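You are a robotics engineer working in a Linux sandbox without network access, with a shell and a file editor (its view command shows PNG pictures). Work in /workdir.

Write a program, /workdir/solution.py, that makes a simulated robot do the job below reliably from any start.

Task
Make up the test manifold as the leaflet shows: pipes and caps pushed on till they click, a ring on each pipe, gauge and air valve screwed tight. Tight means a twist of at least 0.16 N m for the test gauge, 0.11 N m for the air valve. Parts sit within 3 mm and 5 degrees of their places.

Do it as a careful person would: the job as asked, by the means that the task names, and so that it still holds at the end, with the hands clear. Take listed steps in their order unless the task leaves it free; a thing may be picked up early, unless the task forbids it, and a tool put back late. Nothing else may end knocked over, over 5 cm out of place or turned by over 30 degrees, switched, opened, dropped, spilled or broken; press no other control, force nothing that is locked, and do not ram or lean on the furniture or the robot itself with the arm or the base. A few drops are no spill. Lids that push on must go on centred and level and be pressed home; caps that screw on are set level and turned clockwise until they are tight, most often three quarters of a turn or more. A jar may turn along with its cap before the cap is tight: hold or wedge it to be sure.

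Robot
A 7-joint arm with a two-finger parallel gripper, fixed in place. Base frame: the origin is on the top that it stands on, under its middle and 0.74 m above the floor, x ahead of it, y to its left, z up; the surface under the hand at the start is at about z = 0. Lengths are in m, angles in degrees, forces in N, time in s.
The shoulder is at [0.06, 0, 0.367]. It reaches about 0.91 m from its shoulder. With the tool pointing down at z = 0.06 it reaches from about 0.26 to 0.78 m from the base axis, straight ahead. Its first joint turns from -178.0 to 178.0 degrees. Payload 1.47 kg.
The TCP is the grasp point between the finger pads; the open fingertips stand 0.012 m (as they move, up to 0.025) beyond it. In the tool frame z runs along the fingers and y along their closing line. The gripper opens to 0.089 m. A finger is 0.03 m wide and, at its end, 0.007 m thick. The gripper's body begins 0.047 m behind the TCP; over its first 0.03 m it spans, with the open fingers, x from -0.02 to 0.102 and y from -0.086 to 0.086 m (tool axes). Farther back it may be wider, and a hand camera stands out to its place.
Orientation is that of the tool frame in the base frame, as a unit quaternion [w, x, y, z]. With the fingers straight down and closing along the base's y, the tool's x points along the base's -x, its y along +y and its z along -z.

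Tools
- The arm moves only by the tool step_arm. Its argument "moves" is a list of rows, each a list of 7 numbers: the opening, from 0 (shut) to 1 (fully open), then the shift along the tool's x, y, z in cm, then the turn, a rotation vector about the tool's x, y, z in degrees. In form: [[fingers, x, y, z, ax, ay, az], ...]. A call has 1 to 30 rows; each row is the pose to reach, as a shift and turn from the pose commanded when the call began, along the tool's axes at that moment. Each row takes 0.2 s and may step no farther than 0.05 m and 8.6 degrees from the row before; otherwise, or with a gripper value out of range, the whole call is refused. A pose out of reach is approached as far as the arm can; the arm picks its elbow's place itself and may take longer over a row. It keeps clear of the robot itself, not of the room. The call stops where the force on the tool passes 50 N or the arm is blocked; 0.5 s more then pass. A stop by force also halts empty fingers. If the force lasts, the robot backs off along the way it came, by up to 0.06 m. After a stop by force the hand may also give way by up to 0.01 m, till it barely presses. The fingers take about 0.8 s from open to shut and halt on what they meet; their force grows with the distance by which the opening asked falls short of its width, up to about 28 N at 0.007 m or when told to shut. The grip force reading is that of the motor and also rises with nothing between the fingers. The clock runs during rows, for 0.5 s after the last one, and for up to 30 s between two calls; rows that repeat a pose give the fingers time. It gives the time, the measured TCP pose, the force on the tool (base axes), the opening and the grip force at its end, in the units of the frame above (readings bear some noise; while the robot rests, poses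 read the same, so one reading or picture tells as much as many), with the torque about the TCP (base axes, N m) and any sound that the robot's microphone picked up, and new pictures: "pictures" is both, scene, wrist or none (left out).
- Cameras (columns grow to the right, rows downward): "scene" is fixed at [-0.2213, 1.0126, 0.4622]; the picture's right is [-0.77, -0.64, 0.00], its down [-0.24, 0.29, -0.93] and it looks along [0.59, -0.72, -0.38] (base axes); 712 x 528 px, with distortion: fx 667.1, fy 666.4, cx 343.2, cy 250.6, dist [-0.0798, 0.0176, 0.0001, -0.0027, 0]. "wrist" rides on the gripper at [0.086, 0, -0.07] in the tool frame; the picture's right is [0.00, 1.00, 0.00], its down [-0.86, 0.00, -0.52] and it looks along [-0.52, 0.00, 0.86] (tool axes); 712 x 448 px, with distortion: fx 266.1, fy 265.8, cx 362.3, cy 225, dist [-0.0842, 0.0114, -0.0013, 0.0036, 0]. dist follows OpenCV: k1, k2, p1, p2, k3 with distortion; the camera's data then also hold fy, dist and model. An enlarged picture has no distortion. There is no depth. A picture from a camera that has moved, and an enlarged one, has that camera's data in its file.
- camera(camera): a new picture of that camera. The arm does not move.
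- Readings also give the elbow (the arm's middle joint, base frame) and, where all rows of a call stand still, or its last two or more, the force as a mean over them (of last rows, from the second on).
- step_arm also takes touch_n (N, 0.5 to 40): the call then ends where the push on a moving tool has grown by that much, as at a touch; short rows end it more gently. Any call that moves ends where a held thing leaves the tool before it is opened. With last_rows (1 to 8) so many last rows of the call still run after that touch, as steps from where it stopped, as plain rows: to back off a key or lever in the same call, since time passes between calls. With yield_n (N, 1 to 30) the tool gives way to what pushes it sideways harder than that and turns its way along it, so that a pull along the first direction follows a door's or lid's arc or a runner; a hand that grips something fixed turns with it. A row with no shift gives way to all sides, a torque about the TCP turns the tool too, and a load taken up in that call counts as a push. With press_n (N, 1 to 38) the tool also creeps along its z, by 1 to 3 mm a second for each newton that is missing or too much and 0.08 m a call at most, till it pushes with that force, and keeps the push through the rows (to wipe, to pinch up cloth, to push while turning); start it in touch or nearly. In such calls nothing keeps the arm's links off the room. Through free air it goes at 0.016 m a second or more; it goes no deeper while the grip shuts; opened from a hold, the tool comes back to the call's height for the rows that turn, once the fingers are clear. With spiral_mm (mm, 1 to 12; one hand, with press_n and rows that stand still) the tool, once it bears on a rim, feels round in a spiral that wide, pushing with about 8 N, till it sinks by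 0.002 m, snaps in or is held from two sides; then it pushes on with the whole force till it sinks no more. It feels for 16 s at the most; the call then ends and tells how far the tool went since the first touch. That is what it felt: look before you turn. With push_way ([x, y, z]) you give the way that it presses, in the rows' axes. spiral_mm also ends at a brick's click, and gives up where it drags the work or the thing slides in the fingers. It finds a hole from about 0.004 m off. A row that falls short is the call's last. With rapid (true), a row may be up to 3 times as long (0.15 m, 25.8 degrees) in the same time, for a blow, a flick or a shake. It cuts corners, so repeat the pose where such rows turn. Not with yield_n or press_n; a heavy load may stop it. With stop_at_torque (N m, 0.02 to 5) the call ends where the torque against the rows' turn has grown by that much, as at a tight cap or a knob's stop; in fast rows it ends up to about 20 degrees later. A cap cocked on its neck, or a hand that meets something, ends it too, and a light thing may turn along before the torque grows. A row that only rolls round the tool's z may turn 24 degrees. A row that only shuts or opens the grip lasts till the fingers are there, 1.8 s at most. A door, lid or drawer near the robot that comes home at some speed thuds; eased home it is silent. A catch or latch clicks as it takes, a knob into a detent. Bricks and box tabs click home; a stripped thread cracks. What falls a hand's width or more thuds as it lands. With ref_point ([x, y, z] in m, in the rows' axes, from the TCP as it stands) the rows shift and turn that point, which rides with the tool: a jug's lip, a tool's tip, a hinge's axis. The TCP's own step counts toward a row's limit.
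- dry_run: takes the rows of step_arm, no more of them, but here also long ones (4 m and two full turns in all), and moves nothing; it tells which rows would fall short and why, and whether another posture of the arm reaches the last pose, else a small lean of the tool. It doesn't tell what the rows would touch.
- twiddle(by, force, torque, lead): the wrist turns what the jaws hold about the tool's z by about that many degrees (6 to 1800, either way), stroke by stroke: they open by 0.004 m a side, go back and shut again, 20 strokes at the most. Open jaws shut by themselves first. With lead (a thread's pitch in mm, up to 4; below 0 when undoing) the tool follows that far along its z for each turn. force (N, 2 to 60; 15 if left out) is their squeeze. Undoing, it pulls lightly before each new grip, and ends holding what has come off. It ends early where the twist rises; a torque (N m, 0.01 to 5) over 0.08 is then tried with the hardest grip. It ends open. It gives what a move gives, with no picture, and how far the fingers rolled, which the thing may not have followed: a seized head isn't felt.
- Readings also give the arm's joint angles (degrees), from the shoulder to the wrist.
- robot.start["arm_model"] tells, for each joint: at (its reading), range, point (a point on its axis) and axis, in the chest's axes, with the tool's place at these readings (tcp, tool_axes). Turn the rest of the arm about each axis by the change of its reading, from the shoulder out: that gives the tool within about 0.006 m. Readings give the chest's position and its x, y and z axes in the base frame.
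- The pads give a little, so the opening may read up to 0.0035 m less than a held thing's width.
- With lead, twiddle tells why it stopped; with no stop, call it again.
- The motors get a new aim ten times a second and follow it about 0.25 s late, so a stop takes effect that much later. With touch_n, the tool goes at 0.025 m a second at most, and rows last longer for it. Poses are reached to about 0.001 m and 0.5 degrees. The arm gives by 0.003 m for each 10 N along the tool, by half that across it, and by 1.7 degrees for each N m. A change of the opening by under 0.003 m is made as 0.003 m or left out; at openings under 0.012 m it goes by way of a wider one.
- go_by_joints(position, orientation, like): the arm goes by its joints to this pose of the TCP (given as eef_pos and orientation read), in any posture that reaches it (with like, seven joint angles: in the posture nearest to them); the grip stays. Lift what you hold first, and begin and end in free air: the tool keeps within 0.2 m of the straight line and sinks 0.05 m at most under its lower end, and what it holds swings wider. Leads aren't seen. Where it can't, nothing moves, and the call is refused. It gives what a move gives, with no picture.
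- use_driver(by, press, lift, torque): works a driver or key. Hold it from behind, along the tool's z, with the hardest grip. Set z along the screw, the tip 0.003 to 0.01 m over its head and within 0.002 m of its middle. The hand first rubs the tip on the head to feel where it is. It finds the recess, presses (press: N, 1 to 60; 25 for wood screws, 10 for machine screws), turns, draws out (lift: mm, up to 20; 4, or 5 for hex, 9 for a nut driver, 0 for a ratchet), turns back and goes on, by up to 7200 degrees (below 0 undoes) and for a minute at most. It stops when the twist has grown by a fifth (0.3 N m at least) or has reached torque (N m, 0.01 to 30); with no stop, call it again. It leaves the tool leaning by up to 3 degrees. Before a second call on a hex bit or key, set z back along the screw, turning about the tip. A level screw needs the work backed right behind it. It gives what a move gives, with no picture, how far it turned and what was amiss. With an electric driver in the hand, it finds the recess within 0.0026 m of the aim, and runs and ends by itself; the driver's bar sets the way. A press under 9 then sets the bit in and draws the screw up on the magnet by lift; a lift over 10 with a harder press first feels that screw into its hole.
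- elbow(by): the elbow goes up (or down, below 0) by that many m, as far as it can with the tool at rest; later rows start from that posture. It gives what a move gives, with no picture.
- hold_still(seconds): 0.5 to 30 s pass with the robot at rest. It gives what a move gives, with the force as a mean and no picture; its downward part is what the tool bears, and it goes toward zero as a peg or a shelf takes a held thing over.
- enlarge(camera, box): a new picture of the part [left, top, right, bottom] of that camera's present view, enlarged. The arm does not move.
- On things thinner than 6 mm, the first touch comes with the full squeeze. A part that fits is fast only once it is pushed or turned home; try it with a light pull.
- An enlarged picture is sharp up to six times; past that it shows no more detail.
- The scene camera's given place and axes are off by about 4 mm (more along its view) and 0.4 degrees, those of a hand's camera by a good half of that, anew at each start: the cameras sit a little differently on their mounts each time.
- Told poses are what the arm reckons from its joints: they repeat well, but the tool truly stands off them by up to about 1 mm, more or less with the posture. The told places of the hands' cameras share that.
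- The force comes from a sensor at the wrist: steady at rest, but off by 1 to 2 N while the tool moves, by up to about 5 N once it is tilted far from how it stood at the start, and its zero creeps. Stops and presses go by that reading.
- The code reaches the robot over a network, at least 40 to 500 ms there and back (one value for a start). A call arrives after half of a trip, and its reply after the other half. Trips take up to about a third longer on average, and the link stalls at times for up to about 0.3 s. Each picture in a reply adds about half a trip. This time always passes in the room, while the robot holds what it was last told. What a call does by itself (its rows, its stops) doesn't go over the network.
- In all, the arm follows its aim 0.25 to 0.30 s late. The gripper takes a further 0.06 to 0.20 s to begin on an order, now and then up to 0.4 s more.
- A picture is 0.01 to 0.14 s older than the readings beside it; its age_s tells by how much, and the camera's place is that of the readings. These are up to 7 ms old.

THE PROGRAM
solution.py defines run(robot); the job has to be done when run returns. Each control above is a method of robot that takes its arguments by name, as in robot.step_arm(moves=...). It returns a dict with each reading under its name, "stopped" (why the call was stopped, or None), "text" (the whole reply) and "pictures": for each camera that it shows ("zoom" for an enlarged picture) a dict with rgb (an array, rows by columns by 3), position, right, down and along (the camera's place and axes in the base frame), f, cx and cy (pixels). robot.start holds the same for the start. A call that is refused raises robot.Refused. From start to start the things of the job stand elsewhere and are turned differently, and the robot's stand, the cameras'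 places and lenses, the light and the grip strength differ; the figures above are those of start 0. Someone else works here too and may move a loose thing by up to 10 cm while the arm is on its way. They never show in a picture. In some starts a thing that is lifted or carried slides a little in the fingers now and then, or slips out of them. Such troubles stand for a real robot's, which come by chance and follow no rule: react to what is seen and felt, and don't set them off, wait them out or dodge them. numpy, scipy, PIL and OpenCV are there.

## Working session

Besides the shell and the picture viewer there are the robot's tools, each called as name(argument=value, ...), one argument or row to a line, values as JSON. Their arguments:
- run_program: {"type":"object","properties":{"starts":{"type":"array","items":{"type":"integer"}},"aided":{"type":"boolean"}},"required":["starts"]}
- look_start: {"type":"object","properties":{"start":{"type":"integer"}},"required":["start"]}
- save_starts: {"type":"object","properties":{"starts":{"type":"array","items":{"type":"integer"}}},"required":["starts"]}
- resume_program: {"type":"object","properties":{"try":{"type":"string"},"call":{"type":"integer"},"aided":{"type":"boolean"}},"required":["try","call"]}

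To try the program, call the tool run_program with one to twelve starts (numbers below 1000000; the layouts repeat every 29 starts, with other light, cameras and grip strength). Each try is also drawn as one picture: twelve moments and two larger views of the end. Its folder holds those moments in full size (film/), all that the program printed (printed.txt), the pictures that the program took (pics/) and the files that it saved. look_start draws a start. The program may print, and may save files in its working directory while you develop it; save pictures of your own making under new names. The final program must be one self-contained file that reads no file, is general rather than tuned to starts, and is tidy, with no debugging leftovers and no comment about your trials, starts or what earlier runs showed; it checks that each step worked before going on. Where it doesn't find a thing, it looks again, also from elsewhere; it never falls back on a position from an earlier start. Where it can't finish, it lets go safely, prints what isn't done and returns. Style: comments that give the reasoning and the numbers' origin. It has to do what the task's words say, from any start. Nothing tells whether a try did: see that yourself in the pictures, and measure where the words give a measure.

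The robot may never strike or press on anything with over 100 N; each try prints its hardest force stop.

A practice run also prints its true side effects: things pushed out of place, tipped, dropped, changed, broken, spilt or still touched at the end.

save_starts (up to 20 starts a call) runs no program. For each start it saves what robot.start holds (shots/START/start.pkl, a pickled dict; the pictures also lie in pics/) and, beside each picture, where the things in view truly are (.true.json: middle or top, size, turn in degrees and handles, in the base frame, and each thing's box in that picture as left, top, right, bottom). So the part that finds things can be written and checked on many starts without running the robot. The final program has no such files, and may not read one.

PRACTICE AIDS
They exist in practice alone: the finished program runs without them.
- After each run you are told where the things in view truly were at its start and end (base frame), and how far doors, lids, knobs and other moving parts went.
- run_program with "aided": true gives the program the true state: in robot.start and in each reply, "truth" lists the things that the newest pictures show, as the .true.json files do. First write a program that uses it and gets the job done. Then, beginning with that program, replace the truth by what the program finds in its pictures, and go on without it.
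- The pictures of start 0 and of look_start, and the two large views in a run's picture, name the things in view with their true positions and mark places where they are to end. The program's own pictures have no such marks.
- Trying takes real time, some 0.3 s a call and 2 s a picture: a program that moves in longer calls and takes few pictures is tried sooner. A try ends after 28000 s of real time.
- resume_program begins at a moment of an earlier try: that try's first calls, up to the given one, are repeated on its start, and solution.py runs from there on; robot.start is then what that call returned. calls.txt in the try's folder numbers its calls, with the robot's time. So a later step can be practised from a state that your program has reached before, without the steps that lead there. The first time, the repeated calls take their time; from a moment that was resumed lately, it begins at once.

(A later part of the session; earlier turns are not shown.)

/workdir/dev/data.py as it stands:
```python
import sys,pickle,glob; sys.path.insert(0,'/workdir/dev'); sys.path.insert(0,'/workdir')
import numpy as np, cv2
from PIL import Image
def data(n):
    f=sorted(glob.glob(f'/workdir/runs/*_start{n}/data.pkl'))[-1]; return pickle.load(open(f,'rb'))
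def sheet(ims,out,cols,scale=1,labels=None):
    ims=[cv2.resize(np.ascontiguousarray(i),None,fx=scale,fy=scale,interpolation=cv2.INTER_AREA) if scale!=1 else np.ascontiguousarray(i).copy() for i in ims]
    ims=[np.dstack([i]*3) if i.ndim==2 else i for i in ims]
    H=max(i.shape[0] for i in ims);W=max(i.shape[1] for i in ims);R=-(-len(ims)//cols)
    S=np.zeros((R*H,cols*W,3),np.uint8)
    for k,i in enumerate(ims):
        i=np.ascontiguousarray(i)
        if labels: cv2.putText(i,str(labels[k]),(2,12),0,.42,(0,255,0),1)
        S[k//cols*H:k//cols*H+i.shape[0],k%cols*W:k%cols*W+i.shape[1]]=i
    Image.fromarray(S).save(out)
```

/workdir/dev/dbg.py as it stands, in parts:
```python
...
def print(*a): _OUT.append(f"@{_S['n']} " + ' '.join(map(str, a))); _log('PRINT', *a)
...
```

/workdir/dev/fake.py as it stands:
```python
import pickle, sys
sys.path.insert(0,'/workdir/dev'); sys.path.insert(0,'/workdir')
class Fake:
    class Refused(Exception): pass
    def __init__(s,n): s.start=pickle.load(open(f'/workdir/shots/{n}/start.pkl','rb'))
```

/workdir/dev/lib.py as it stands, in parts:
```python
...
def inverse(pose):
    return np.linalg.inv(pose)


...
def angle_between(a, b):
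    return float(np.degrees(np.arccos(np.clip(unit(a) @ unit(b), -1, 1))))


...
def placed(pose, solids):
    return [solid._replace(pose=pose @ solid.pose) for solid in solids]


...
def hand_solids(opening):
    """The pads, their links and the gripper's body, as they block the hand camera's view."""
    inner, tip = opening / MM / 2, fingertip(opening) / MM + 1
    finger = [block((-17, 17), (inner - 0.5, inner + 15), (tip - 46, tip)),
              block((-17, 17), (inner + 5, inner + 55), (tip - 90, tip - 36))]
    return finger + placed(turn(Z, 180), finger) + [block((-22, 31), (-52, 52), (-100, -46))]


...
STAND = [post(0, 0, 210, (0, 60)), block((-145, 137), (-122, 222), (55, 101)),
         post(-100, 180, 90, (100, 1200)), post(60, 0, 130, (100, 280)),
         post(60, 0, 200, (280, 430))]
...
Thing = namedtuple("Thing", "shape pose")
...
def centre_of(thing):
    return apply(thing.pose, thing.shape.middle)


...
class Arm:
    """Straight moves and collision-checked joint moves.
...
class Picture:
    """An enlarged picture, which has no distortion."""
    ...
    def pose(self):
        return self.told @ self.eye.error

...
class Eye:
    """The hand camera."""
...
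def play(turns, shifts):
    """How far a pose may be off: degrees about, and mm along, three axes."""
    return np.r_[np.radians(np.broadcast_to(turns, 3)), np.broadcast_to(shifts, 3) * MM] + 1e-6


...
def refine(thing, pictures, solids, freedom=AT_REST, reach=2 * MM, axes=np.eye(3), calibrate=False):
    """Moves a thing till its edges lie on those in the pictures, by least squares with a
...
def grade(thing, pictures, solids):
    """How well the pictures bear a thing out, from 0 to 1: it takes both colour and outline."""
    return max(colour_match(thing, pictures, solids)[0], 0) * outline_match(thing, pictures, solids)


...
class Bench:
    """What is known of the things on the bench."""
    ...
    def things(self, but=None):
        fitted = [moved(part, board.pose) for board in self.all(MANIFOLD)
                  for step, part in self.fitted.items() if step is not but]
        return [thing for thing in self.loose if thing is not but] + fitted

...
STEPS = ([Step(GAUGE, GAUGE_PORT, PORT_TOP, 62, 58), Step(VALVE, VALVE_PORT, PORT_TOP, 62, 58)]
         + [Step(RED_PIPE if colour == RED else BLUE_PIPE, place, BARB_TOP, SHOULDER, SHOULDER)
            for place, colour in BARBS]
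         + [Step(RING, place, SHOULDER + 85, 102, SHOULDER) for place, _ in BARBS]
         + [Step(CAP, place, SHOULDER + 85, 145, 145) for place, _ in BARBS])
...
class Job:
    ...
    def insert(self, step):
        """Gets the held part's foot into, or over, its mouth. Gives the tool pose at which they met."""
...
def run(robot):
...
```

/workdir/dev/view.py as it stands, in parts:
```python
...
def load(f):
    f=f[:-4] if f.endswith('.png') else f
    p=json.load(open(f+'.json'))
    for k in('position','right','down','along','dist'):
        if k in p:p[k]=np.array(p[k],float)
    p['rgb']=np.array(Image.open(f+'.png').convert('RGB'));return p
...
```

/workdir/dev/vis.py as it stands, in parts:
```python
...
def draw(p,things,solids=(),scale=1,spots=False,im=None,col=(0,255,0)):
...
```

run_program(
  starts=[4,7],
  aided=true,
)

```text
start 4: the program ran to its end; ended at 1899 s after 902 calls; force stops 0; side effects: none; picture: runs/014_start4/film.png
truly, at the start (base frame, m): black crimp ring middle [0.238, -0.066, 0.004], turned 93.0 degrees; black crimp ring middle [0.368, 0.278, 0.004], turned 117.0 degrees; black crimp ring middle [0.188, -0.168, 0.004], turned -142.0 degrees; black crimp ring middle [0.291, 0.285, 0.004], turned 115.0 degrees; blue pipe stub middle [0.327, 0.155, 0.061], turned -97.0 degrees; blue pipe stub middle [0.38, 0.097, 0.061], turned -97.0 degrees; red pipe stub middle [0.321, 0.105, 0.061], turned -97.0 degrees; red pipe stub middle [0.387, 0.147, 0.061], turned -97.0 degrees; push-fit cap middle [0.196, 0.03, 0.014], turned 8.0 degrees; push-fit cap middle [0.137, -0.396, 0.014], turned 97.0 degrees; push-fit cap middle [0.546, -0.419, 0.014], turned -77.0 degrees; push-fit cap middle [0.18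, -0.119, 0.014], turned -54.0 degrees; test gauge middle [0.453, -0.555, 0.012], turned -28.0 degrees; air valve middle [0.34, -0.372, 0.009], turned -133.0 degrees; gauge block middle [0.42, -0.41, 0.01], turned -90.0 degrees; manifold board middle [0.35, -0.13, 0.041], turned -90.0 degrees
truly, at the end (base frame, m): black crimp ring middle [0.238, -0.066, 0.004], turned 93.0 degrees; black crimp ring middle [0.368, 0.278, 0.004], turned 117.0 degrees; black crimp ring middle [0.188, -0.168, 0.004], turned -142.0 degrees; black crimp ring middle [0.291, 0.285, 0.004], turned 115.0 degrees; blue pipe stub middle [0.327, 0.155, 0.061], turned -97.0 degrees; blue pipe stub middle [0.38, 0.097, 0.061], turned -97.0 degrees; red pipe stub middle [0.321, 0.105, 0.061], turned -97.0 degrees; red pipe stub middle [0.387, 0.147, 0.061], turned -97.0 degrees; push-fit cap middle [0.196, 0.03, 0.014], turned 8.0 degrees; push-fit cap middle [0.137, -0.396, 0.014], turned 97.0 degrees; push-fit cap middle [0.546, -0.419, 0.014], turned -77.0 degrees; push-fit cap middle [0.18, -0.119, 0.014], turned -54.0 degrees; test gauge middle [0.448, -0.09, 0.029], turned 173.0 degrees; air valve middle [0.34, -0.372, 0.009], turned -133.0 degrees; gauge block middle [0.42, -0.41, 0.01], turned -90.0 degrees; thread tape spool middle [0.65, -0.55, 0.008], turned -90.0 degrees
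@72 test gauge: the test gauge does not sit right
@187 test gauge: no test gauge is found that the hand can take
@306 test gauge: no test gauge is found that the hand can take
@425 test gauge: no test gauge is found that the hand can take
@544 test gauge: no test gauge is found that the hand can take
@663 test gauge: no test gauge is found that the hand can take
@782 test gauge: no test gauge is found that the hand can take
@901 test gauge: no test gauge is found that the hand can take
@902 Stopped: the test gauge could not be fitted. Not done: test gauge, air valve, red pipe, red pipe, blue pipe, blue pipe, ring, ring, ring, ring, cap, cap, cap, cap.
calls 902 pics 264 robot 1898s cpu 499s real 1410s

start 7: the program ran to its end; ended at 799 s after 407 calls; force stops 0; side effects: none; picture: runs/014_start7/film.png
truly, at the start (base frame, m): black crimp ring middle [0.421, 0.443, 0.004], turned -47.0 degrees; black crimp ring middle [0.369, 0.694, 0.004], turned 28.0 degrees; black crimp ring middle [0.091, 0.559, 0.004], turned 2.0 degrees; black crimp ring middle [0.114, 0.459, 0.004], turned 90.0 degrees; blue pipe stub middle [0.235, 0.6, 0.061], turned -103.0 degrees; blue pipe stub middle [0.283, 0.537, 0.061], turned -103.0 degrees; red pipe stub middle [0.224, 0.551, 0.061], turned -103.0 degrees; red pipe stub middle [0.294, 0.586, 0.061], turned -103.0 degrees; push-fit cap middle [0.345, -0.069, 0.014], turned 15.0 degrees; push-fit cap middle [0.186, 0.267, 0.014], turned -9.0 degrees; push-fit cap middle [0.451, 0.046, 0.014], turned 35.0 degrees; test gauge middle [0.327, 0.094, 0.039], turned -89.0 degrees; air valve middle [0.295, -0.034, 0.009], turned 167.0 degrees; peg block middle [0.259, 0.569, 0.017], turned -103.0 degrees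; manifold board middle [0.3, 0.32, 0.041], turned -90.0 degrees
truly, at the end (base frame, m): black crimp ring middle [0.34, 0.205, 0.086], turned -93.0 degrees; black crimp ring middle [0.349, 0.603, 0.004], turned 23.0 degrees; black crimp ring middle [0.091, 0.559, 0.004], turned 2.0 degrees; black crimp ring middle [0.339, 0.295, 0.086], turned 137.0 degrees; blue pipe stub middle [0.26, 0.25, 0.125], turned 159.0 degrees; blue pipe stub middle [0.26, 0.34, 0.125], turned 41.0 degrees; red pipe stub middle [0.34, 0.295, 0.125], turned 104.0 degrees; red pipe stub middle [0.34, 0.205, 0.125], turned 86.0 degrees; push-fit cap middle [0.176, 0.028, 0.014], turned -56.0 degrees; push-fit cap middle [0.345, -0.069, 0.014], turned 15.0 degrees; push-fit cap middle [0.186, 0.267, 0.014], turned -9.0 degrees; push-fit cap middle [0.451, 0.046, 0.014], turned 35.0 degrees; test gauge middle [0.34, 0.385, 0.097], turned -91.0 degrees; air valve middle [0.26, 0.43, 0.083], turned 6.0 degrees; manifold board middle [0.3, 0.32, 0.041], turned -90.0 degrees; gauge block middle [0.37, 0.04, 0.01], turned -90.0 degrees
@376 ring: the fingers did not close on the ring
@400 ring: a place cannot be looked at
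@401 ring: a place cannot be looked at
@402 ring: a place cannot be looked at
@403 ring: a place cannot be looked at
@404 ring: a place cannot be looked at
@405 ring: a place cannot be looked at
@406 ring: a place cannot be looked at
@407 Stopped: the ring could not be fitted. Not done: ring, ring, ring, cap, cap, cap, cap.
calls 407 pics 67 robot 799s cpu 61s real 583s
```

```bash
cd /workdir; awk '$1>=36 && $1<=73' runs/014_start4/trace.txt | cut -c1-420
```

```text
  36   80.4   . pic 9 [194, 0, 536, 215]
  36   80.4  > look [ 349.3 -129.5   80. ] 0.120 0.270 35 180.050
  37   83.0   . J[-25   0  10 126  -8  75 -18]  [ 398.9 -124.   268.6] F [-0.2  0.4  0. ] Tz 0.0 w 88.8   
  38   84.3   . 2r [ 1. -0. -0.]  [ 398.6 -124.4  268.7] F [-0.2  0.4 -0.1] Tz 0.02 w 88.8   
  39   84.3   . pic 10 [195, 0, 537, 215]
  39   84.3  > update list list
  39   84.3  < update None cpu16
  39   84.3  = loose mani[ 351 -129] leaf[ 621 -131] red [321 106] red [387 149] blue[327 156] blue[380  99] spoo[ 652 -549] tape[641 322] test[ 455 -555] cap[ 180 -118] cap[ 548 -419] cap[ 138 -396] air [ 342 -372] cap[196  31] ring[238 -65] ring[ 188 -168] ring[368 280] ring[291 287] gaug[ 422 -414] peg [354 127]
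  39   84.3 < explore None cpu40
  39   84.3 > complete [test gauge (-65, 40)]
  39   84.3  > fetch [test gauge (-65, 40)]
  39   84.3   > look [ 455.3 -554.6   12. ] 0.080 0.250 20
  40  103.5    . J[-54  40  -1  85   1  52   0]  [ 433.2 -523.9  183.9] F [-0.5  0.4 -0.2] Tz 0.0 w 88.8   
  41  104.8    . 2r [ 1. -0. -0.]  [ 433.7 -523.5  184.1] F [-0.4  0.7 -0. ] Tz 0.0 w 88.8   
  42  104.8    . pic 11 [218, 37, 506, 218]
  42  104.8   > update list list
  42  104.8   = loose mani[ 351 -129] leaf[ 621 -131] red [321 106] red [387 149] blue[327 156] blue[380  99] spoo[ 652 -549] tape[641 322] cap[ 180 -118] cap[ 138 -396] air [ 342 -372] cap[196  31] ring[238 -65] ring[ 188 -168] ring[368 280] ring[291 287] gaug[ 422 -414] test[ 455 -554] cap[ 547 -419] peg [354 127]
  42  104.8   > plan <test gauge [ 473.4 -519.8   12. ] tilt90.0 yaw-27.8> [test gauge (-65, 40)]
  42  104.8   < plan ((1.173 P[ 444.7 -568.5   28.5]z[ 0.6   0.38 -0.71]x32 G52 P[ 473.4 -519.8   12. ]z[-0.47 -0.88  0.  ]x-28) None) cpu2
  42  104.8   > pick <test gauge [ 473.4 -519.8   12. ] tilt90.0 yaw-27.8> (1.173 P[ 444.7 -568.5   28.5]z[ 0.6   0.38 -0.71]x32 G52 P[ 473.4 -519.8   12. ]z[-0.47 -0.88  0.  ]x-28)
  43  109.0    . 2r [0.72 0.   0.  ]  [ 433.7 -523.5  184.1] F [-0.4  0.7 -0.1] Tz 0.0 w 64.0   
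  44  112.2    . J[ -84   78   37   48    8   70 -107]  [ 445.3 -568.1   98.4] F [-0.5  0.7  0. ] Tz -0.1 w 64.0   
  45  113.5    . 2r [ 0.72 -0.   -0.  ]  [ 445.2 -568.1   98.4] F [-0.5  1.  -0.1] Tz -0.12 w 64.0   
  45  113.5    > confirm <test gauge [ 473.4 -519.8   12. ] tilt90.0 yaw-27.8> <test gauge [ 473.4 -519.8   12. ] tilt90.0 yaw-27.8>
  46  113.5     . pic 12 [264, 228, 446, 342]
  46  113.5     grade <test gauge [ 472.4 -519.1   12. ] tilt90.0 yaw-28.1> 0.76
  46  113.5    < confirm <test gauge [ 472.4 -519.1   12. ] tilt90.0 yaw-28.1> cpu0
  47  115.3    . 2r [ 0.72 -0.04  0.24]  [ 443.8 -567.9   98.6] F [-0.5  0.6  0. ] Tz -0.08 w 64.0   
  48  119.2    . 5r [ 0.72  4.95 -0.  ] {'touch_n': 5} [ 443.7 -567.4   28.6] F [-0.9  0.9  0.1] Tz -0.14 w 64.0   
  49  121.5    . 2r [ 0.  0. -0.]  [ 443.7 -567.4   28.9] F [-0.8  0.8  0.2] Tz -0.12 w 52.0   
  50  123.7    . 7r [ 0.   -4.95 -0.  ]  [ 443.3 -567.9   98.6] F [-0.7  0.5 -0.8] Tz -0.09 w 52.0   
  50  123.7  > set_on [test gauge (-65, 40)]
  50  123.7   > insert [test gauge (-65, 40)]
  51  125.8    . J[-102   46   44   88   16   64 -107]  [ 395.6 -497.4  240.4] F [-0.6  0.8 -0.6] Tz -0.1 w 52.0   
  52  128.2    . J[-50  35  21  96   1  82 -42]  [ 462.1 -207.2  178.5] F [-0.2  0.7 -1. ] Tz 0.01 w 52.0   
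  53  130.8    . J[  1  25   0 105 -15 100  24]  [407.8 -64.1 239.9] F [-0.7  0.8 -0.9] Tz 0.11 w 52.0   
  54  132.0    . J[  1  34   0 107 -15  90  27]  [408.4 -63.3 151.3] F [-0.4  0.9 -0.6] Tz 0.12 w 52.0   
  55  133.3    . 2r [ 0.   -0.01 -0.  ]  [407.9 -63.1 151.4] F [-0.9  0.9 -0.7] Tz 0.13 w 52.0   
  55  133.3    > line_up [test gauge (-65, 40)]
  55  133.3     > sight_in [test gauge (-65, 40)] P[ 23.4 -25.9  47.2]z[-0.61  0.5  -0.61]x68
  55  133.3      > check_board list
  56  133.3       . pic 13 [55, 0, 580, 330]
  56  133.3       grade <manifold [ 351.7 -128.4   -0. ] tilt0.0 yaw-89.9> 0.63
  57  133.3      . pic 14 [178, 115, 427, 272]
  57  133.3     < sight_in (P[387.8 -62.1  95.1]z[ 0.07 -0.01  1.  ]x-100 [392.  -63.6  70. ]) cpu0
  58  135.8     . 2r [ 0.   -0.06  1.63]  [407.9 -64.1 152.8] F [-0.8  1.  -0.9] Tz 0.13 w 52.0   
  58  135.8     > sight_in [test gauge (-65, 40)] P[ 20.7 -27.1  49.2]z[-0.56  0.5  -0.66]x70
  58  135.8      > check_board list
  59  135.8       . pic 15 [71, 0, 565, 311]
  59  135.8       grade <manifold [ 352.2 -128.1   -0. ] tilt0.0 yaw-89.9> 0.57
  60  135.8      . pic 16 [184, 124, 421, 273]
  60  135.8     < sight_in (P[391.5 -63.1  94.6]z[ 0.02 -0.    1.  ]x-100 [392.5 -63.2  70. ]) cpu0
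  61  138.3     . 2r [ 0.   -0.04  0.15]  [408.  -64.4 153.5] F [-1.   0.9 -1.3] Tz 0.13 w 52.0   
  61  138.3    < line_up P[407.7 -64.2 128.5]z[-0.69 -0.28 -0.67]x-32 cpu1
  62  140.2    . 2r [0.   1.35 0.  ] {'touch_n': 4} [407.6 -64.6 133.8] F [-1.   0.8 -1. ] Tz 0.11 w 52.0   
  63  142.5    . 8r [0.   0.67 0.  ] {'touch_n': 4} [408.  -64.4 127. ] F [-1.1  1.3  0.3] Tz 0.14 w 52.0 STOP stopped in row 7: the force on the tool changed by as much as was asked; the commanded pose now lies on the ro  
  64  158.9    . 2r [ 0. -0. -0.] {'press_n': 8, 'spiral_mm': 4} [415.1 -58.6 115. ] F [-1.9  0.9  6.6] Tz 0.13 w 52.0 STOP stopped in row 2: it sank and bears again, or is held from two sides; the commanded pose is now the measured o  TEXT time: 158.9|eef_pos: [0.4151, -0.0586, 0.115]|orientation: [0.213, 0.899, -0.163, -0.345]|contact_force: [-0.3, 0.9, 0.6]|mean force: [-1.88, 0.86, 6.58]|wrist_torque: [-0.12, -0.
  64  158.9   < insert P[415.1 -58.6 128.5]z[-0.69 -0.27 -0.67]x-32 cpu1
  65  160.2   . 2r [ 0.  -0.1 -0. ] {'touch_n': 4} [415.  -58.6 116.3] F [-0.8  0.9 -1.2] Tz 0.13 w 52.0   
  66  161.5   . 2r [ 0.    0.02 -0.  ]  [415.1 -58.6 116.2] F [-0.7  1.  -1.3] Tz 0.13 w 52.0   
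  67  163.1   . 2r [ 0.72  0.   -0.  ]  [415.  -58.6 116.2] F [-0.7  0.9 -0.6] Tz 0.12 w 64.0   
  68  165.2   . 6r [ 0.72 -3.22 -0.  ]  [414.8 -58.7 164.5] F [-0.8  0.6 -0.3] Tz 0.09 w 64.0   
  68  165.2  > secure [test gauge (-65, 40)]
  68  165.2   > inspect [test gauge (-65, 40)]
  68  165.2    > look [392.1 -63.  102.9] 0.070 0.220 45
  69  166.8     . J[-11  15   0 111   0  86   0]  [437.  -71.3 244.6] F [-0.6  1.  -0.4] Tz 0.06 w 64.0   
  70  168.1     . 2r [ 0.72 -0.    0.  ]  [437.3 -71.3 244.3] F [-0.6  1.  -0.5] Tz 0.03 w 64.0   
  71  168.1     . pic 17 [254, 52, 471, 188]
  71  168.1    > check_board list
  72  168.1     . pic 18 [250, 0, 630, 239]
  72  168.1     grade <manifold [ 351.6 -128.4   -0. ] tilt0.0 yaw-89.9> 0.56
  72  168.1    grade <test gauge [392.4 -66.1  53.9] tilt4.7 yaw-149.4> 0.18
  72  168.1  < secure False cpu1
  72  168.1  PRINT test gauge: the test gauge does not sit right
  72  168.1  > recover test gauge
  73  170.9   . 2r [ 0.72 -0.85  0.  ]  [437.7 -71.3 254.8] F [-0.5  0.7 -0.3] Tz 0.03 w 64.0   
  73  170.9  > fetch [test gauge (-65, 40)]
  73  170.9   > survey 0
  73  170.9    > look [190.9 201.3  -0. ] 0.240 0.480 5 -123.005
```

```bash
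cd /workdir && awk '$1>=52 && $1<=185' runs/014_start7/trace.txt | grep -v "pic \|> look\|check_board\|update\|= loose" | cut -c1-200 | sed 's/  */ /g' | cut -d' ' -f2,4-
```

```text
52 grade <manifold [299.5 320.5 0. ] tilt0.0 yaw-90.0> 0.56
53 < sight_in (P[340.4 385.5 95.3]z[-0. 0. 1.]x-97 [339.6 385.6 70. ]) cpu0
54 . 2r [0. 0.03 0.13] [338.4 385.5 164.4] F [ 0.3 0.2 -1. ] Tz 0.01 w 52.2 
54 < line_up P[338.9 385.2 139.2]z[ 0. 0. -1.]x-7 cpu0
55 . 2r [0. 2. 0.] {'touch_n': 4} [338.9 385. 144.1] F [ 0.3 0. -0.7] Tz 0.0 w 52.2 
56 . 8r [0. 1. 0.] {'touch_n': 4} [339. 384.9 134.5] F [ 0.2 0.2 -0.7] Tz 0.01 w 52.2 
56 < insert P[338.9 385.2 139.2]z[ 0. 0. -1.]x-7 cpu0
57 . 6r [0. 0.7 0. ] {'touch_n': 4} [339.1 384.9 132.1] F [ 1. 0.3 -1.2] Tz 0.0 w 52.2 STOP stopped in row 3: the force on the tool changed by as much as was asked; the commanded pose no
58 . 2r [0. 0. 0.] [339.1 384.9 132.1] F [ 1.2 0.2 -1.2] Tz 0.0 w 52.2 
59 . 2r [0.72 0. 0. ] [338.9 385. 132.5] F [ 0.5 0. -0.3] Tz 0.0 w 63.6 
60 . 5r [ 0.72 -4.8 0. ] [338.8 385.4 180.8] F [0. 0.1 0.1] Tz 0.0 w 63.6 
60 > secure [test gauge (-65, 40)]
60 > inspect [test gauge (-65, 40)]
61 . J[ 54 44 0 67 0 101 0] [366. 423. 244.5] F [ 0.9 -0.6 0.1] Tz -0.1 w 63.6 
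62 . 2r [ 0.72 -0.01 0. ] [366. 422.8 244.3] F [ 0.7 -0.3 -0.1] Tz -0.08 w 63.6 
64 grade <manifold [299.4 320. 0. ] tilt0.0 yaw-90.0> 0.53
64 grade <test gauge [339.7 384.4 63.2] tilt0.9 yaw-97.3> 0.82
64 < inspect <test gauge [-64.4 40.3 63.2] tilt0.9 yaw-7.3> cpu0
64 > screw [test gauge (-65, 40)]
65 . 2r [ 0.84 0. -0. ] [366. 422.8 244.3] F [ 0.6 -0.4 -0.1] Tz -0.08 w 74.7 
66 . J[101 18 -48 125 20 44 -43] [339.4 384.1 191.8] F [-0.1 0. 0.1] Tz -0.01 w 74.7 
67 . 2r [0.84 0. 0. ] [339.7 384.6 192. ] F [-0.1 0.1 0.1] Tz 0.0 w 74.7 
67 > confirm <test gauge [339.7 384.4 63.2] tilt0.0 yaw-97.3> [test gauge (-65, 40)]
68 grade <test gauge [339.9 385.5 63.2] tilt0.0 yaw-97.3> 0.99
68 < confirm <test gauge [339.9 385.5 63.2] tilt0.0 yaw-97.3> cpu0
69 . 2r [ 0.84 0. -0.05] [340.3 385.5 191.8] F [-0.2 0. 0. ] Tz 0.0 w 74.7 
70 . 4r [0.84 6. 0. ] {'touch_n': 5} [339.8 385.7 131.8] F [0.2 0. 0.1] Tz 0.0 w 74.7 
71 . 3r [0.84 0. 0. ] [339.8 385.6 131.9] F [ 0.3 -0. 0.1] Tz 0.01 w 74.7 
72 . 2r [0. 0. 0.] [339.7 385.7 131.9] F [ 0. -0. 0.2] Tz 0.0 w 24.1 
73 . 30r [ 0. 0.06 158.8 ] {'stop_at_torque': 0.09} [339.7 384. 131.3] F [-0.4 -4.1 1.7] Tz 0.05 w 24.1 
74 . 2r [ 0.84 -0. -0. ] [339.8 383.9 131.2] F [0.1 0. 0.3] Tz 0.0 w 75.1 
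75 . 14r [ 0.84 -0. -180. ] [339.8 385.9 131.8] F [0.1 0.2 0.1] Tz 0.01 w 75.1 
76 . 3r [ 0.84 -0. 0. ] [339.8 385.9 131.8] F [0. 0.1 0.1] Tz 0.01 w 75.1 
77 . 2r [ 0. -0. 0.] [339.4 385.8 131.7] F [-0.6 -0.2 0.4] Tz 0.0 w 24.1 
78 . 30r [ 0. 0.07 175.1 ] {'stop_at_torque': 0.09} [339.9 384.1 130.8] F [ 0.2 -4.4 1.6] Tz 0.04 w 24.1 
79 . 3r [ 0. -0. 0.] {'stop_at_torque': 0.09} [339.9 384.2 130.8] F [ 0.2 -4.2 1.7] Tz 0.03 w 24.1 
80 . 2r [ 0.84 -0. 0. ] [339.9 384.1 130.8] F [ 0.2 -0.2 0.6] Tz 0.01 w 75.1 
81 . 14r [ 0.84 -0. -180. ] [339.9 385.8 131.3] F [-0. 0. 0.4] Tz 0.01 w 75.1 
82 . 3r [ 0.84 -0. 0. ] [339.9 385.8 131.2] F [ 0.1 -0. 0.4] Tz 0.0 w 75.1 
83 . 2r [ 0. -0. 0.] [339.4 385.6 131.2] F [-0.7 -0.4 0.6] Tz 0.01 w 24.1 
84 . 30r [ 0. 0.07 179.4 ] {'stop_at_torque': 0.09} [339.9 384.2 130.2] F [-0.7 -4.2 1.3] Tz 0.04 w 24.1 
85 . 3r [ 0. -0. 0.] {'stop_at_torque': 0.09} [339.9 384.2 130.2] F [-0.8 -4.2 1.5] Tz 0.03 w 24.1 
86 . 2r [ 0.84 -0. 0. ] [340.2 384.1 130.2] F [-0.2 -0.3 0.5] Tz 0.0 w 74.7 
87 . 14r [ 0.84 -0. -180. ] [339.7 385.7 130.3] F [ 0. -0.2 -0.1] Tz -0.01 w 74.7 
88 . 3r [ 0.84 -0. 0. ] [339.7 385.7 130.3] F [ 0.1 -0.3 0. ] Tz 0.0 w 74.7 
89 . 2r [ 0. -0. 0.] [339.4 385.5 130.2] F [-0.4 -0.5 0.3] Tz 0.0 w 24.1 
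90 . 30r [ 0. 0.07 179. ] {'stop_at_torque': 0.09} [339.8 384.2 129.1] F [-1.1 -4.4 1.8] Tz 0.03 w 24.1 
91 . 3r [ 0. -0. 0.] {'stop_at_torque': 0.09} [339.8 384.2 129.1] F [-1. -4.3 1.7] Tz 0.02 w 24.1 
92 . 2r [ 0.84 -0. 0. ] [339.6 384.5 129.1] F [-0.1 -0.3 0.2] Tz -0.01 w 74.7 
93 . 14r [ 0.84 -0. -180. ] [339.6 385.8 129.6] F [-0.1 -0. -0. ] Tz -0.01 w 74.7 
94 . 3r [ 0.84 -0. -0. ] [339.6 385.8 129.6] F [-0.1 -0. 0.1] Tz 0.0 w 74.7 
95 . 2r [ 0. -0. -0.] [339.2 385.6 129.6] F [-0.9 -0.4 0.5] Tz -0.01 w 24.1 
96 . 30r [ 0. 0.07 174.19] {'stop_at_torque': 0.09} [340. 384.2 129. ] F [-0.1 -4.7 1.1] Tz 0.03 w 24.1 
97 . 4r [0. 0. 5.81] {'stop_at_torque': 0.09} [339.9 384.2 129. ] F [-0.3 -4.5 1.7] Tz 0.04 w 24.1 
98 . 2r [ 0.84 -0. 0. ] [339.9 384.2 128.9] F [ 0.1 -0.3 0.3] Tz 0.0 w 75.5 
99 . 14r [ 0.84 -0. -180. ] [339.9 385.4 129. ] F [0. 0. 0.1] Tz 0.0 w 75.5 
100 . 3r [ 0.84 -0. -0. ] [339.9 385.5 129.1] F [-0. 0. 0.2] Tz 0.0 w 75.5 
101 . 2r [ 0. -0. -0.] [339.6 385.4 129. ] F [-0.6 -0.2 0.5] Tz -0.01 w 24.1 
102 . 30r [ 0. 0.07 174.19] {'stop_at_torque': 0.09} [339.8 384.4 128. ] F [-0.2 -4.4 1.3] Tz 0.04 w 24.1 
103 . 4r [0. 0. 5.81] {'stop_at_torque': 0.09} [339.7 384.3 128. ] F [-0.5 -4.2 1.9] Tz 0.04 w 24.1 
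104 . 2r [ 0.84 -0. 0. ] [339.7 384.4 127.9] F [-0.1 -0.1 0.5] Tz 0.0 w 75.1 
105 . 14r [ 0.84 -0. -180. ] [339.7 385.9 128.2] F [ 0. -0.1 0.2] Tz 0.0 w 75.1 
106 . 3r [ 0.84 -0. -0. ] [339.7 385.8 128.1] F [ 0.1 -0.1 0.2] Tz 0.01 w 75.1 
107 . 2r [ 0. -0. -0.] [339.2 385.7 128. ] F [-0.8 -0.5 0.5] Tz -0.01 w 24.1 
108 . 30r [ 0. 0.07 174.19] {'stop_at_torque': 0.09} [339.3 385.7 128. ] F [-0.8 0. 0. ] Tz -0.14 w 24.1 STOP stopped in row 3: the torque grew by the amount asked; the commanded po
109 . 4r [0. 0. 2.] [339.3 385.7 128. ] F [-0. -0.2 0.2] Tz 0.15 w 24.1 
110 . 4r [0. 0. 2.] [339.3 385.7 128. ] F [ 0.2 -0.4 -0.1] Tz 0.15 w 24.1 
111 . 4r [0. 0. 2.] [339.4 385.7 128. ] F [ 0.1 -0.4 0.4] Tz 0.19 w 24.1 
112 . 4r [0. 0. 2.] [339.4 385.7 128. ] F [ 0.4 -0.1 0.4] Tz 0.2 w 24.1 
113 . 4r [0. 0. 2.] [339.4 385.7 128. ] F [ 0.3 -0. 0.2] Tz 0.22 w 24.1 
114 . 4r [0. 0. 2.] [339.4 385.7 128. ] F [-0.1 -0.2 0.3] Tz 0.24 w 24.1 
115 . 4r [0. 0. 2.] [339.4 385.7 127.9] F [0.1 0.1 0.4] Tz 0.28 w 24.1 
116 . 2r [ 0.84 0. -0. ] [339.5 385.6 127.9] F [-0.1 -0. 0.3] Tz 0.0 w 75.1 
117 . 7r [ 0.84 -7. -0. ] [339.7 384.8 198.1] F [-0.1 0.1 0.2] Tz 0.0 w 75.1 
117 > inspect [test gauge (-65, 40)]
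118 . J[ 54 44 0 67 0 102 0] [366.3 422.6 244.8] F [ 0.4 -0.4 0.4] Tz -0.06 w 75.1 
119 . 2r [ 0.84 -0.01 0. ] [366.1 422. 244.3] F [ 0.2 -0.5 0.4] Tz -0.05 w 75.1 
121 grade <manifold [299.5 320.6 0. ] tilt0.0 yaw-90.0> 0.53
121 grade <test gauge [339.9 385.5 59. ] tilt0.3 yaw-90.8> 0.69
121 < inspect <test gauge [-64.9 40.4 59. ] tilt0.3 yaw-0.8> cpu1
121 < secure True cpu1
121 > complete [air valve (-110, -40)]
121 > fetch [air valve (-110, -40)]
122 . J[ -8 -21 -1 162 0 51 0] [302.1 -34.2 184.6] F [ 0.2 -0.3 0.3] Tz -0.02 w 75.1 
123 . 2r [ 0.84 -0. -0. ] [302.3 -33.7 184.5] F [ 0.3 -0.4 0.4] Tz -0.02 w 75.1 
124 > plan <air valve [289. -56.9 9. ] tilt90.0 yaw166.9> [air valve (-110, -40)]
124 < plan ((2.066 P[295.9 -27.6 30.9]z[-0.16 -0.69 -0.71]x-103 G21 P[289. -56.9 9. ]z[ 0.23 0.97 -0. ]x167) None) cpu1
124 > pick <air valve [289. -56.9 9. ] tilt90.0 yaw166.9> (2.066 P[295.9 -27.6 30.9]z[-0.16 -0.69 -0.71]x-103 G21 P[289. -56.9 9. ]z[ 0.23 0.97 -0. ]x167)
125 . 2r [ 0.37 -0. -0. ] [302.3 -33.7 184.5] F [ 0.3 -0.4 0.4] Tz -0.02 w 33.3 
126 . J[ 77 19 -52 157 -30 44 154] [295.9 -28.1 101. ] F [ 0.5 -0.9 -0.1] Tz -0.09 w 33.3 
127 . 2r [ 0.37 0. -0. ] [295.7 -28.1 100.9] F [ 0.6 -1. -0.1] Tz -0.1 w 33.3 
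127 > confirm <air valve [289. -56.9 9. ] tilt90.0 yaw166.9> <air valve [289. -56.9 9. ] tilt90.0 yaw166.9>
128 grade <air valve [288.9 -56.5 9. ] tilt90.0 yaw166.9> 0.63
128 < confirm <air valve [288.9 -56.5 9. ] tilt90.0 yaw166.9> cpu0
129 . 2r [ 0.37 -0.02 -0.02] [295.7 -28.1 100.9] F [ 0.6 -1. -0.1] Tz -0.1 w 33.3 
130 . 5r [ 0.37 4.95 -0. ] {'touch_n': 5} [295.3 -27.1 30.3] F [ 0.2 -1. 0.1] Tz -0.05 w 33.3 
131 . 2r [ 0. 0. -0.] [295.2 -27.1 30.4] F [ 0.1 -0.8 0.2] Tz -0.05 w 20.7 
132 . 7r [ 0. -4.95 -0. ] [295.4 -27.5 101.3] F [ 0. -0.9 -0.4] Tz -0.04 w 20.7 
132 > set_on [air valve (-110, -40)]
132 > insert [air valve (-110, -40)]
133 . J[ 74 34 -25 110 -22 78 69] [401.9 228. 171.3] F [ 0. -1. -0.8] Tz 0.0 w 20.7 
134 . J[ 72 49 1 62 -14 112 -17] [259.6 452.8 240.9] F [ 0.4 -1.2 -0.3] Tz -0.04 w 20.7 
135 . J[ 73 58 -1 67 -12 99 -15] [260.2 452.1 125.3] F [ 0.5 -0.8 -0.8] Tz -0.04 w 20.7 
136 . 2r [ 0. -0. -0.] [260. 451.9 125.4] F [ 0. -0.6 -0.4] Tz 0.01 w 20.7 
136 > line_up [air valve (-110, -40)]
136 > sight_in [air valve (-110, -40)] P[ 6.1 -0.6 36.4]z[-0.71 0. -0.71]x90
137 grade <manifold [299.6 320.3 0. ] tilt0.0 yaw-90.0> 0.53
138 < sight_in (P[260.5 433.8 94.3]z[ 0. -0.08 1. ]x0 [259.6 430. 70. ]) cpu0
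139 . 2r [0. 0.14 0.08] [259.3 450. 125.3] F [ 0.5 -0.9 -0.6] Tz -0.06 w 20.7 
139 > sight_in [air valve (-110, -40)] P[ 9.3 0.3 34.8]z[-0.76 0.01 -0.65]x90
140 grade <manifold [299.4 320.2 0. ] tilt0.0 yaw-90.0> 0.60
141 < sight_in (P[259.7 429.3 95.8]z[0. 0.01 1. ]x0 [259.5 429.6 70. ]) cpu0
142 . 2r [0. 0.03 0.38] [259.2 449.7 125.2] F [ 0.2 -0.8 -0.5] Tz -0.02 w 20.7 
142 < line_up P[258.9 450. 99.6]z[ 0.01 -0.75 -0.66]x89 cpu0
143 . 2r [ 0. 1.31 -0. ] {'touch_n': 4} [259.2 450.3 104.6] F [-0.1 -0.9 -0.3] Tz 0.02 w 20.7 
144 . 8r [ 0. 0.66 -0. ] {'touch_n': 4} [259.2 450.1 98.8] F [-0.3 -0.2 -0.2] Tz 0.0 w 20.7 STOP stopped in row 7: the force on the tool changed by as much as was asked; the commanded 
145 . 2r [0. 0. 0.] {'press_n': 8, 'spiral_mm': 4} [259.4 452. 91.7] F [-0.2 -0. 4.9] Tz -0.01 w 20.7 STOP stopped in row 2: it sank and bears again, or is held from two sides; the comm
145 < insert P[259.4 452. 99.6]z[ 0.01 -0.76 -0.65]x89 cpu1
146 . 4r [ 0. 0.26 -0. ] {'touch_n': 4} [259.4 452. 91.7] F [ 0. -0.5 0.6] Tz 0.02 w 20.7 STOP stopped in row 3: the force on the tool changed by as much as was asked; the commanded 
147 . 2r [ 0. 0. -0.] [259.4 451.9 91.7] F [ 0. -0.5 0.4] Tz 0.01 w 20.7 
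148 . 2r [ 0.37 0. -0. ] [259.4 451.9 91.6] F [-0. -0.8 0.2] Tz 0.02 w 32.9 
149 . 5r [ 0.37 -3.11 -0. ] [259. 451.6 139.9] F [-0.4 -0.8 -0.4] Tz 0.02 w 32.9 
149 > secure [air valve (-110, -40)]
149 > inspect [air valve (-110, -40)]
150 . J[66 44 -1 69 0 99 0] [278.2 472.1 230.2] F [ 0.5 -1.3 0.1] Tz -0.08 w 32.9 
151 . 2r [ 0.37 -0.01 0. ] [278.3 472.1 230.1] F [ 0.4 -0.9 0.1] Tz -0.07 w 32.9 
153 grade <manifold [299.3 320.1 0. ] tilt0.0 yaw-90.0> 0.57
153 grade <air valve [259.9 430.9 62.3] tilt1.5 yaw-59.6> 0.78
153 < inspect <air valve [-110.8 -39.6 62.3] tilt1.5 yaw30.4> cpu0
153 > screw [air valve (-110, -40)]
154 . 2r [ 0.36 -0. -0. ] [278.3 472.1 230.1] F [ 0.5 -0.9 0.1] Tz -0.07 w 32.9 
155 . J[ 67 16 -2 127 1 37 -56] [259.7 430.9 162.2] F [0. 0. 0.1] Tz 0.01 w 32.9 
156 . 2r [ 0.36 -0. 0. ] [259.9 430.9 162.7] F [-0.1 -0.3 0.1] Tz 0.0 w 32.9 
156 > confirm <air valve [259.9 430.9 62.3] tilt0.0 yaw-59.7> [air valve (-110, -40)]
157 grade <air valve [260.1 429.6 62.3] tilt0.0 yaw-60.9> 0.63
157 < confirm <air valve [260.1 429.6 62.3] tilt0.0 yaw-60.9> cpu0
158 . 2r [ 0.36 -0. 1.22] [260.4 430.1 162.6] F [0. 0. 0.] Tz 0.01 w 32.9 
159 . 5r [ 0.36 6. -0. ] {'touch_n': 5} [260.6 429.7 102. ] F [-0.2 -0.2 0.3] Tz 0.01 w 32.9 
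160 . 3r [ 0.36 0. -0. ] [260.6 429.6 102.1] F [-0.3 -0.3 0.3] Tz 0.0 w 32.9 
161 . 2r [ 0. 0. -0.] [259.7 429.5 101.8] F [-1.6 -1.2 0.8] Tz 0.0 w 18.1 
162 . 30r [ 0. 0.06 165. ] {'stop_at_torque': 0.09} [258.9 430.2 101.3] F [-3.6 -1.4 0.8] Tz 0.0 w 18.1 
163 . 1r [ 0. 0. -0.] {'stop_at_torque': 0.09} [258.9 430.2 101.3] F [-3.7 -1.4 0.8] Tz 0.0 w 18.1 
164 . 2r [ 0.36 0. -0. ] [259. 430.2 101.3] F [-0.2 -0.4 0.1] Tz 0.0 w 31.8 
165 . 14r [ 0.36 0. -180. ] [259.9 429.7 101.9] F [-0.2 -0.2 0.1] Tz 0.01 w 31.8 
166 . 3r [0.36 0. 0. ] [259.8 429.6 101.8] F [-0.1 -0.2 0.2] Tz 0.01 w 31.8 
167 . 2r [0. 0. 0.] [259.7 429.5 101.8] F [-0.6 -0.8 0.4] Tz 0.01 w 18.1 
168 . 30r [ 0. 0.07 177.3 ] {'stop_at_torque': 0.09} [258.9 430.2 101.2] F [-2.2 0.8 0.2] Tz 0.02 w 18.1 
169 . 3r [ 0. 0. -0.] {'stop_at_torque': 0.09} [259. 430.2 101.2] F [-2.3 0.8 0.2] Tz -0.01 w 18.1 
170 . 2r [ 0.36 0. -0. ] [260.1 429.5 101.3] F [-0.3 -0.2 -0. ] Tz 0.01 w 31.8 
171 . 14r [ 0.36 0. -180. ] [260.3 429.7 101.4] F [ 0.2 -0.2 0.3] Tz 0.01 w 31.8 
172 . 3r [0.36 0. 0. ] [260.3 429.7 101.4] F [ 0.2 -0.3 0.3] Tz 0.01 w 31.8 
173 . 2r [0. 0. 0.] [260. 429.3 101.3] F [-0.3 -1. 0.5] Tz 0.02 w 18.1 
174 . 30r [ 0. 0.07 179.2 ] {'stop_at_torque': 0.09} [258.6 430.7 100.6] F [-4.4 -1.4 0.3] Tz 0.01 w 18.1 
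175 . 3r [0. 0. 0.] {'stop_at_torque': 0.09} [258.6 430.7 100.6] F [-4. -0.9 0.2] Tz 0.03 w 18.1 
176 . 2r [0.36 0. 0. ] [258.6 430.6 100.5] F [-0.3 -0.6 -0. ] Tz 0.01 w 31.8 
177 . 14r [ 0.36 0. -180. ] [260.4 429.7 100.5] F [-0. -0.4 0. ] Tz 0.01 w 31.8 
178 . 3r [0.36 0. 0. ] [260.4 429.7 100.5] F [ 0. -0.3 0.1] Tz 0.01 w 31.8 
179 . 2r [0. 0. 0.] [260.1 429.3 100.4] F [-0.5 -1. 0.4] Tz 0.01 w 18.1 
180 . 30r [ 0. 0.07 174.19] {'stop_at_torque': 0.09} [258.8 430.5 99.7] F [-3. -1.4 0.3] Tz 0.01 w 18.1 
181 . 4r [0. 0. 5.81] {'stop_at_torque': 0.09} [258.9 430.5 99.7] F [-3.4 -1. 0.2] Tz 0.02 w 18.1 
182 . 2r [0.36 0. 0. ] [260.1 429.7 100.1] F [-1. -0.2 -0.2] Tz 0.0 w 31.8 
183 . 14r [ 0.36 0. -180. ] [260. 429.6 99.6] F [-0. -0.9 0.1] Tz 0.01 w 31.8 
184 . 3r [0.36 0. 0. ] [260. 429.7 99.6] F [ 0. -0.9 -0. ] Tz 0.01 w 31.8 
185 . 2r [0. 0. 0.] [259.9 429.5 99.6] F [-0.3 -1.2 0.2] Tz 0.03 w 18.5 
```

```bash
cd /workdir && cat > dev/log.py <<'E'
from vis import *
SH={s.name:s for s in vars(lib).values() if isinstance(s,Shape)}
class Log:
    def __init__(s,run):
        s.dir=sorted(glob.glob(f'/workdir/runs/*{run}'))[-1];s.P=pickle.load(open(s.dir+'/log.pkl','rb'));s.n=int(s.dir.split('start')[-1])
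        r=Fake(s.n%29);s.arm=Arm(r,lambda:[]);s.eye=Eye(r,s.arm)
    def pic(s,i):
        d=s.P[i];s.eye.error=d['error'];s.eye.wood=d['wood'];T=d['told']
        return Picture(s.eye,dict(rgb=cv2.imdecode(d['png'],1),down=T[:3,1],along=T[:3,2],position=T[:3,3],f=d['f'],cx=d['centre'][0],cy=d['centre'][1]),placed(d['tool'],hand_solids(d['width'])))
    def bench(s,i):
        d=s.P[i];B=Bench();B.loose=[Thing(SH[n],p) for n,p in d['loose']];B.fitted={STEPS[k]:Thing(STEPS[k].shape,p) for k,p in d['fitted']};return B
    def held(s,i,shape): return Thing(shape,s.P[i]['tool']@inverse(s.P[i]['grip'][0]))
if __name__=='__main__':
    L=Log(sys.argv[1]);ims=[];I=[int(a) for a in sys.argv[2:] if a[0]!='-']
    for i in I:
        p=L.pic(i);B=L.bench(i);im=p.rgb.copy()
        if '-d' in sys.argv:
            for t in B.things(): draw(p,[t],STAND,im=im)
        ims.append(cv2.resize(im,(712,448)))
    sheet(ims,'/workdir/tmp/a.png',min(len(I),2 if len(I)<5 else 3),1 if len(I)<5 else .66,I)
E
cat > tr.sh <<'E'
#!/bin/sh
# tr.sh run from to [width]
awk -v a=$2 -v b=$3 '$1>=a && $1<=b' $(ls -d runs/*$1 | tail -1)/trace.txt | grep -v "check_board\|update\|= loose\|grade <manif\|> set_on\|> fetch\|> pick\|> plan\|> confirm\|< confirm\|> line_up\|> inspect" | sed 's/  */ /g; s/ cpu[0-9]*//; s/stopped in row//' | cut -d' ' -f2,4- | cut -c1-${4:-130}
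E
chmod +x tr.sh; export OMP_NUM_THREADS=1 OPENBLAS_NUM_THREADS=1; python dev/log.py 014_start4 14 16 17 18 -d; grep -rho "the force on the tool changed by[^'\"]*" runs/*/printed.txt | sort | uniq -c | sort -rn | head -3
```

```text
      7 the force on the tool changed by as much as was asked; the commanded pose now lies on the row
```

View /workdir/tmp/a.png

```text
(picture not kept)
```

```bash
cd /workdir && cat > tmp/u2.py <<'E'
import sys; sys.path.insert(0,'dev')
from log import *
np.set_printoptions(suppress=True,linewidth=200)
ims=[]
for run in('014_start4','014_start7'):
    L=Log(run)
    for i,d in enumerate(L.P[:70]):
        if d['grip'] is None or abs(d['width']-d['grip'][1])>.003 or d['f']<700: continue
        T=[t for t in d['truth'] or [] if t['name'] in NAMES and np.linalg.norm(np.array(t['centre'])-d['tool'][:3,3])<.05]
        if not T: continue
        t=min(T,key=lambda t:np.linalg.norm(np.array(t['centre'])-d['tool'][:3,3]));sh=NAMES[t['name']];h=L.held(i,sh);p=L.pic(i)
        r=refine(h,[p],[],play((0.5,3,0.5),(3,1,0.3)),axes=d['tool'][:3,:3])
        print(run[-1],i,sh.name,'tilt true',t['tilt'],'prior %.1f'%angle_between(h.pose[:3,2],Z),'fit %.1f'%angle_between(r.pose[:3,2],Z),'prior-true',((centre_of(h)-t['centre'])*1000).round(1),'fit-true',((centre_of(r)-t['centre'])*1000).round(1),'toolx',d['tool'][:3,0].round(1),'%.2f'%grade(r,[p],[]))
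        ims.append(draw(p,[r]))
sheet(ims[1:10],'tmp/a.png',3,.66)
E
export OMP_NUM_THREADS=1 OPENBLAS_NUM_THREADS=1; python tmp/u2.py; grep -rho "the commanded pose now lies on the row.\{0,120\}" runs/*/printed.txt | sort | uniq -c | sort -rn | head -3
```

```text
4 14 test gauge tilt true 0 prior 0.2 fit 4.3 prior-true [-1.1  0.3 -0.8] fit-true [-1.3  1.5 -1.1] toolx [ 0.7 -0.4 -0.6] 0.48
      7 the commanded pose now lies on the row's line, as far along as the tool gotTraceback (most recent call last):
  File "/workdir/tmp/u2.py", line 14, in <module>
    ims.append(draw(p,[r]))
               ~~~~^^^^^^^
  File "/workdir/dev/vis.py", line 23, in draw
    s=p.sketch(t,solids)
  File "/workdir/dev/lib.py", line 788, in sketch
    edges = in_sight((facing == 1) | (facing == 2) & shape.edge_sharp,
                     shape.edge_points, shape.edge_labels[:, 0])
  File "/workdir/dev/lib.py", line 784, in in_sight
    & self.shows(apply(pose, points[chosen]), solids)]
      ~~~~~~~~~~^^^^^^^^^^^^^^^^^^^^^^^^^^^^^^^^^^^^^
  File "/workdir/dev/lib.py", line 755, in shows
    return inside & ~crossings(solids + self.fingers, points, self.pose[:3, 3]).any(0)
                               ~~~~~~~^~~~~~~~~~~~~~
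TypeError: can only concatenate tuple (not "list") to tuple
```

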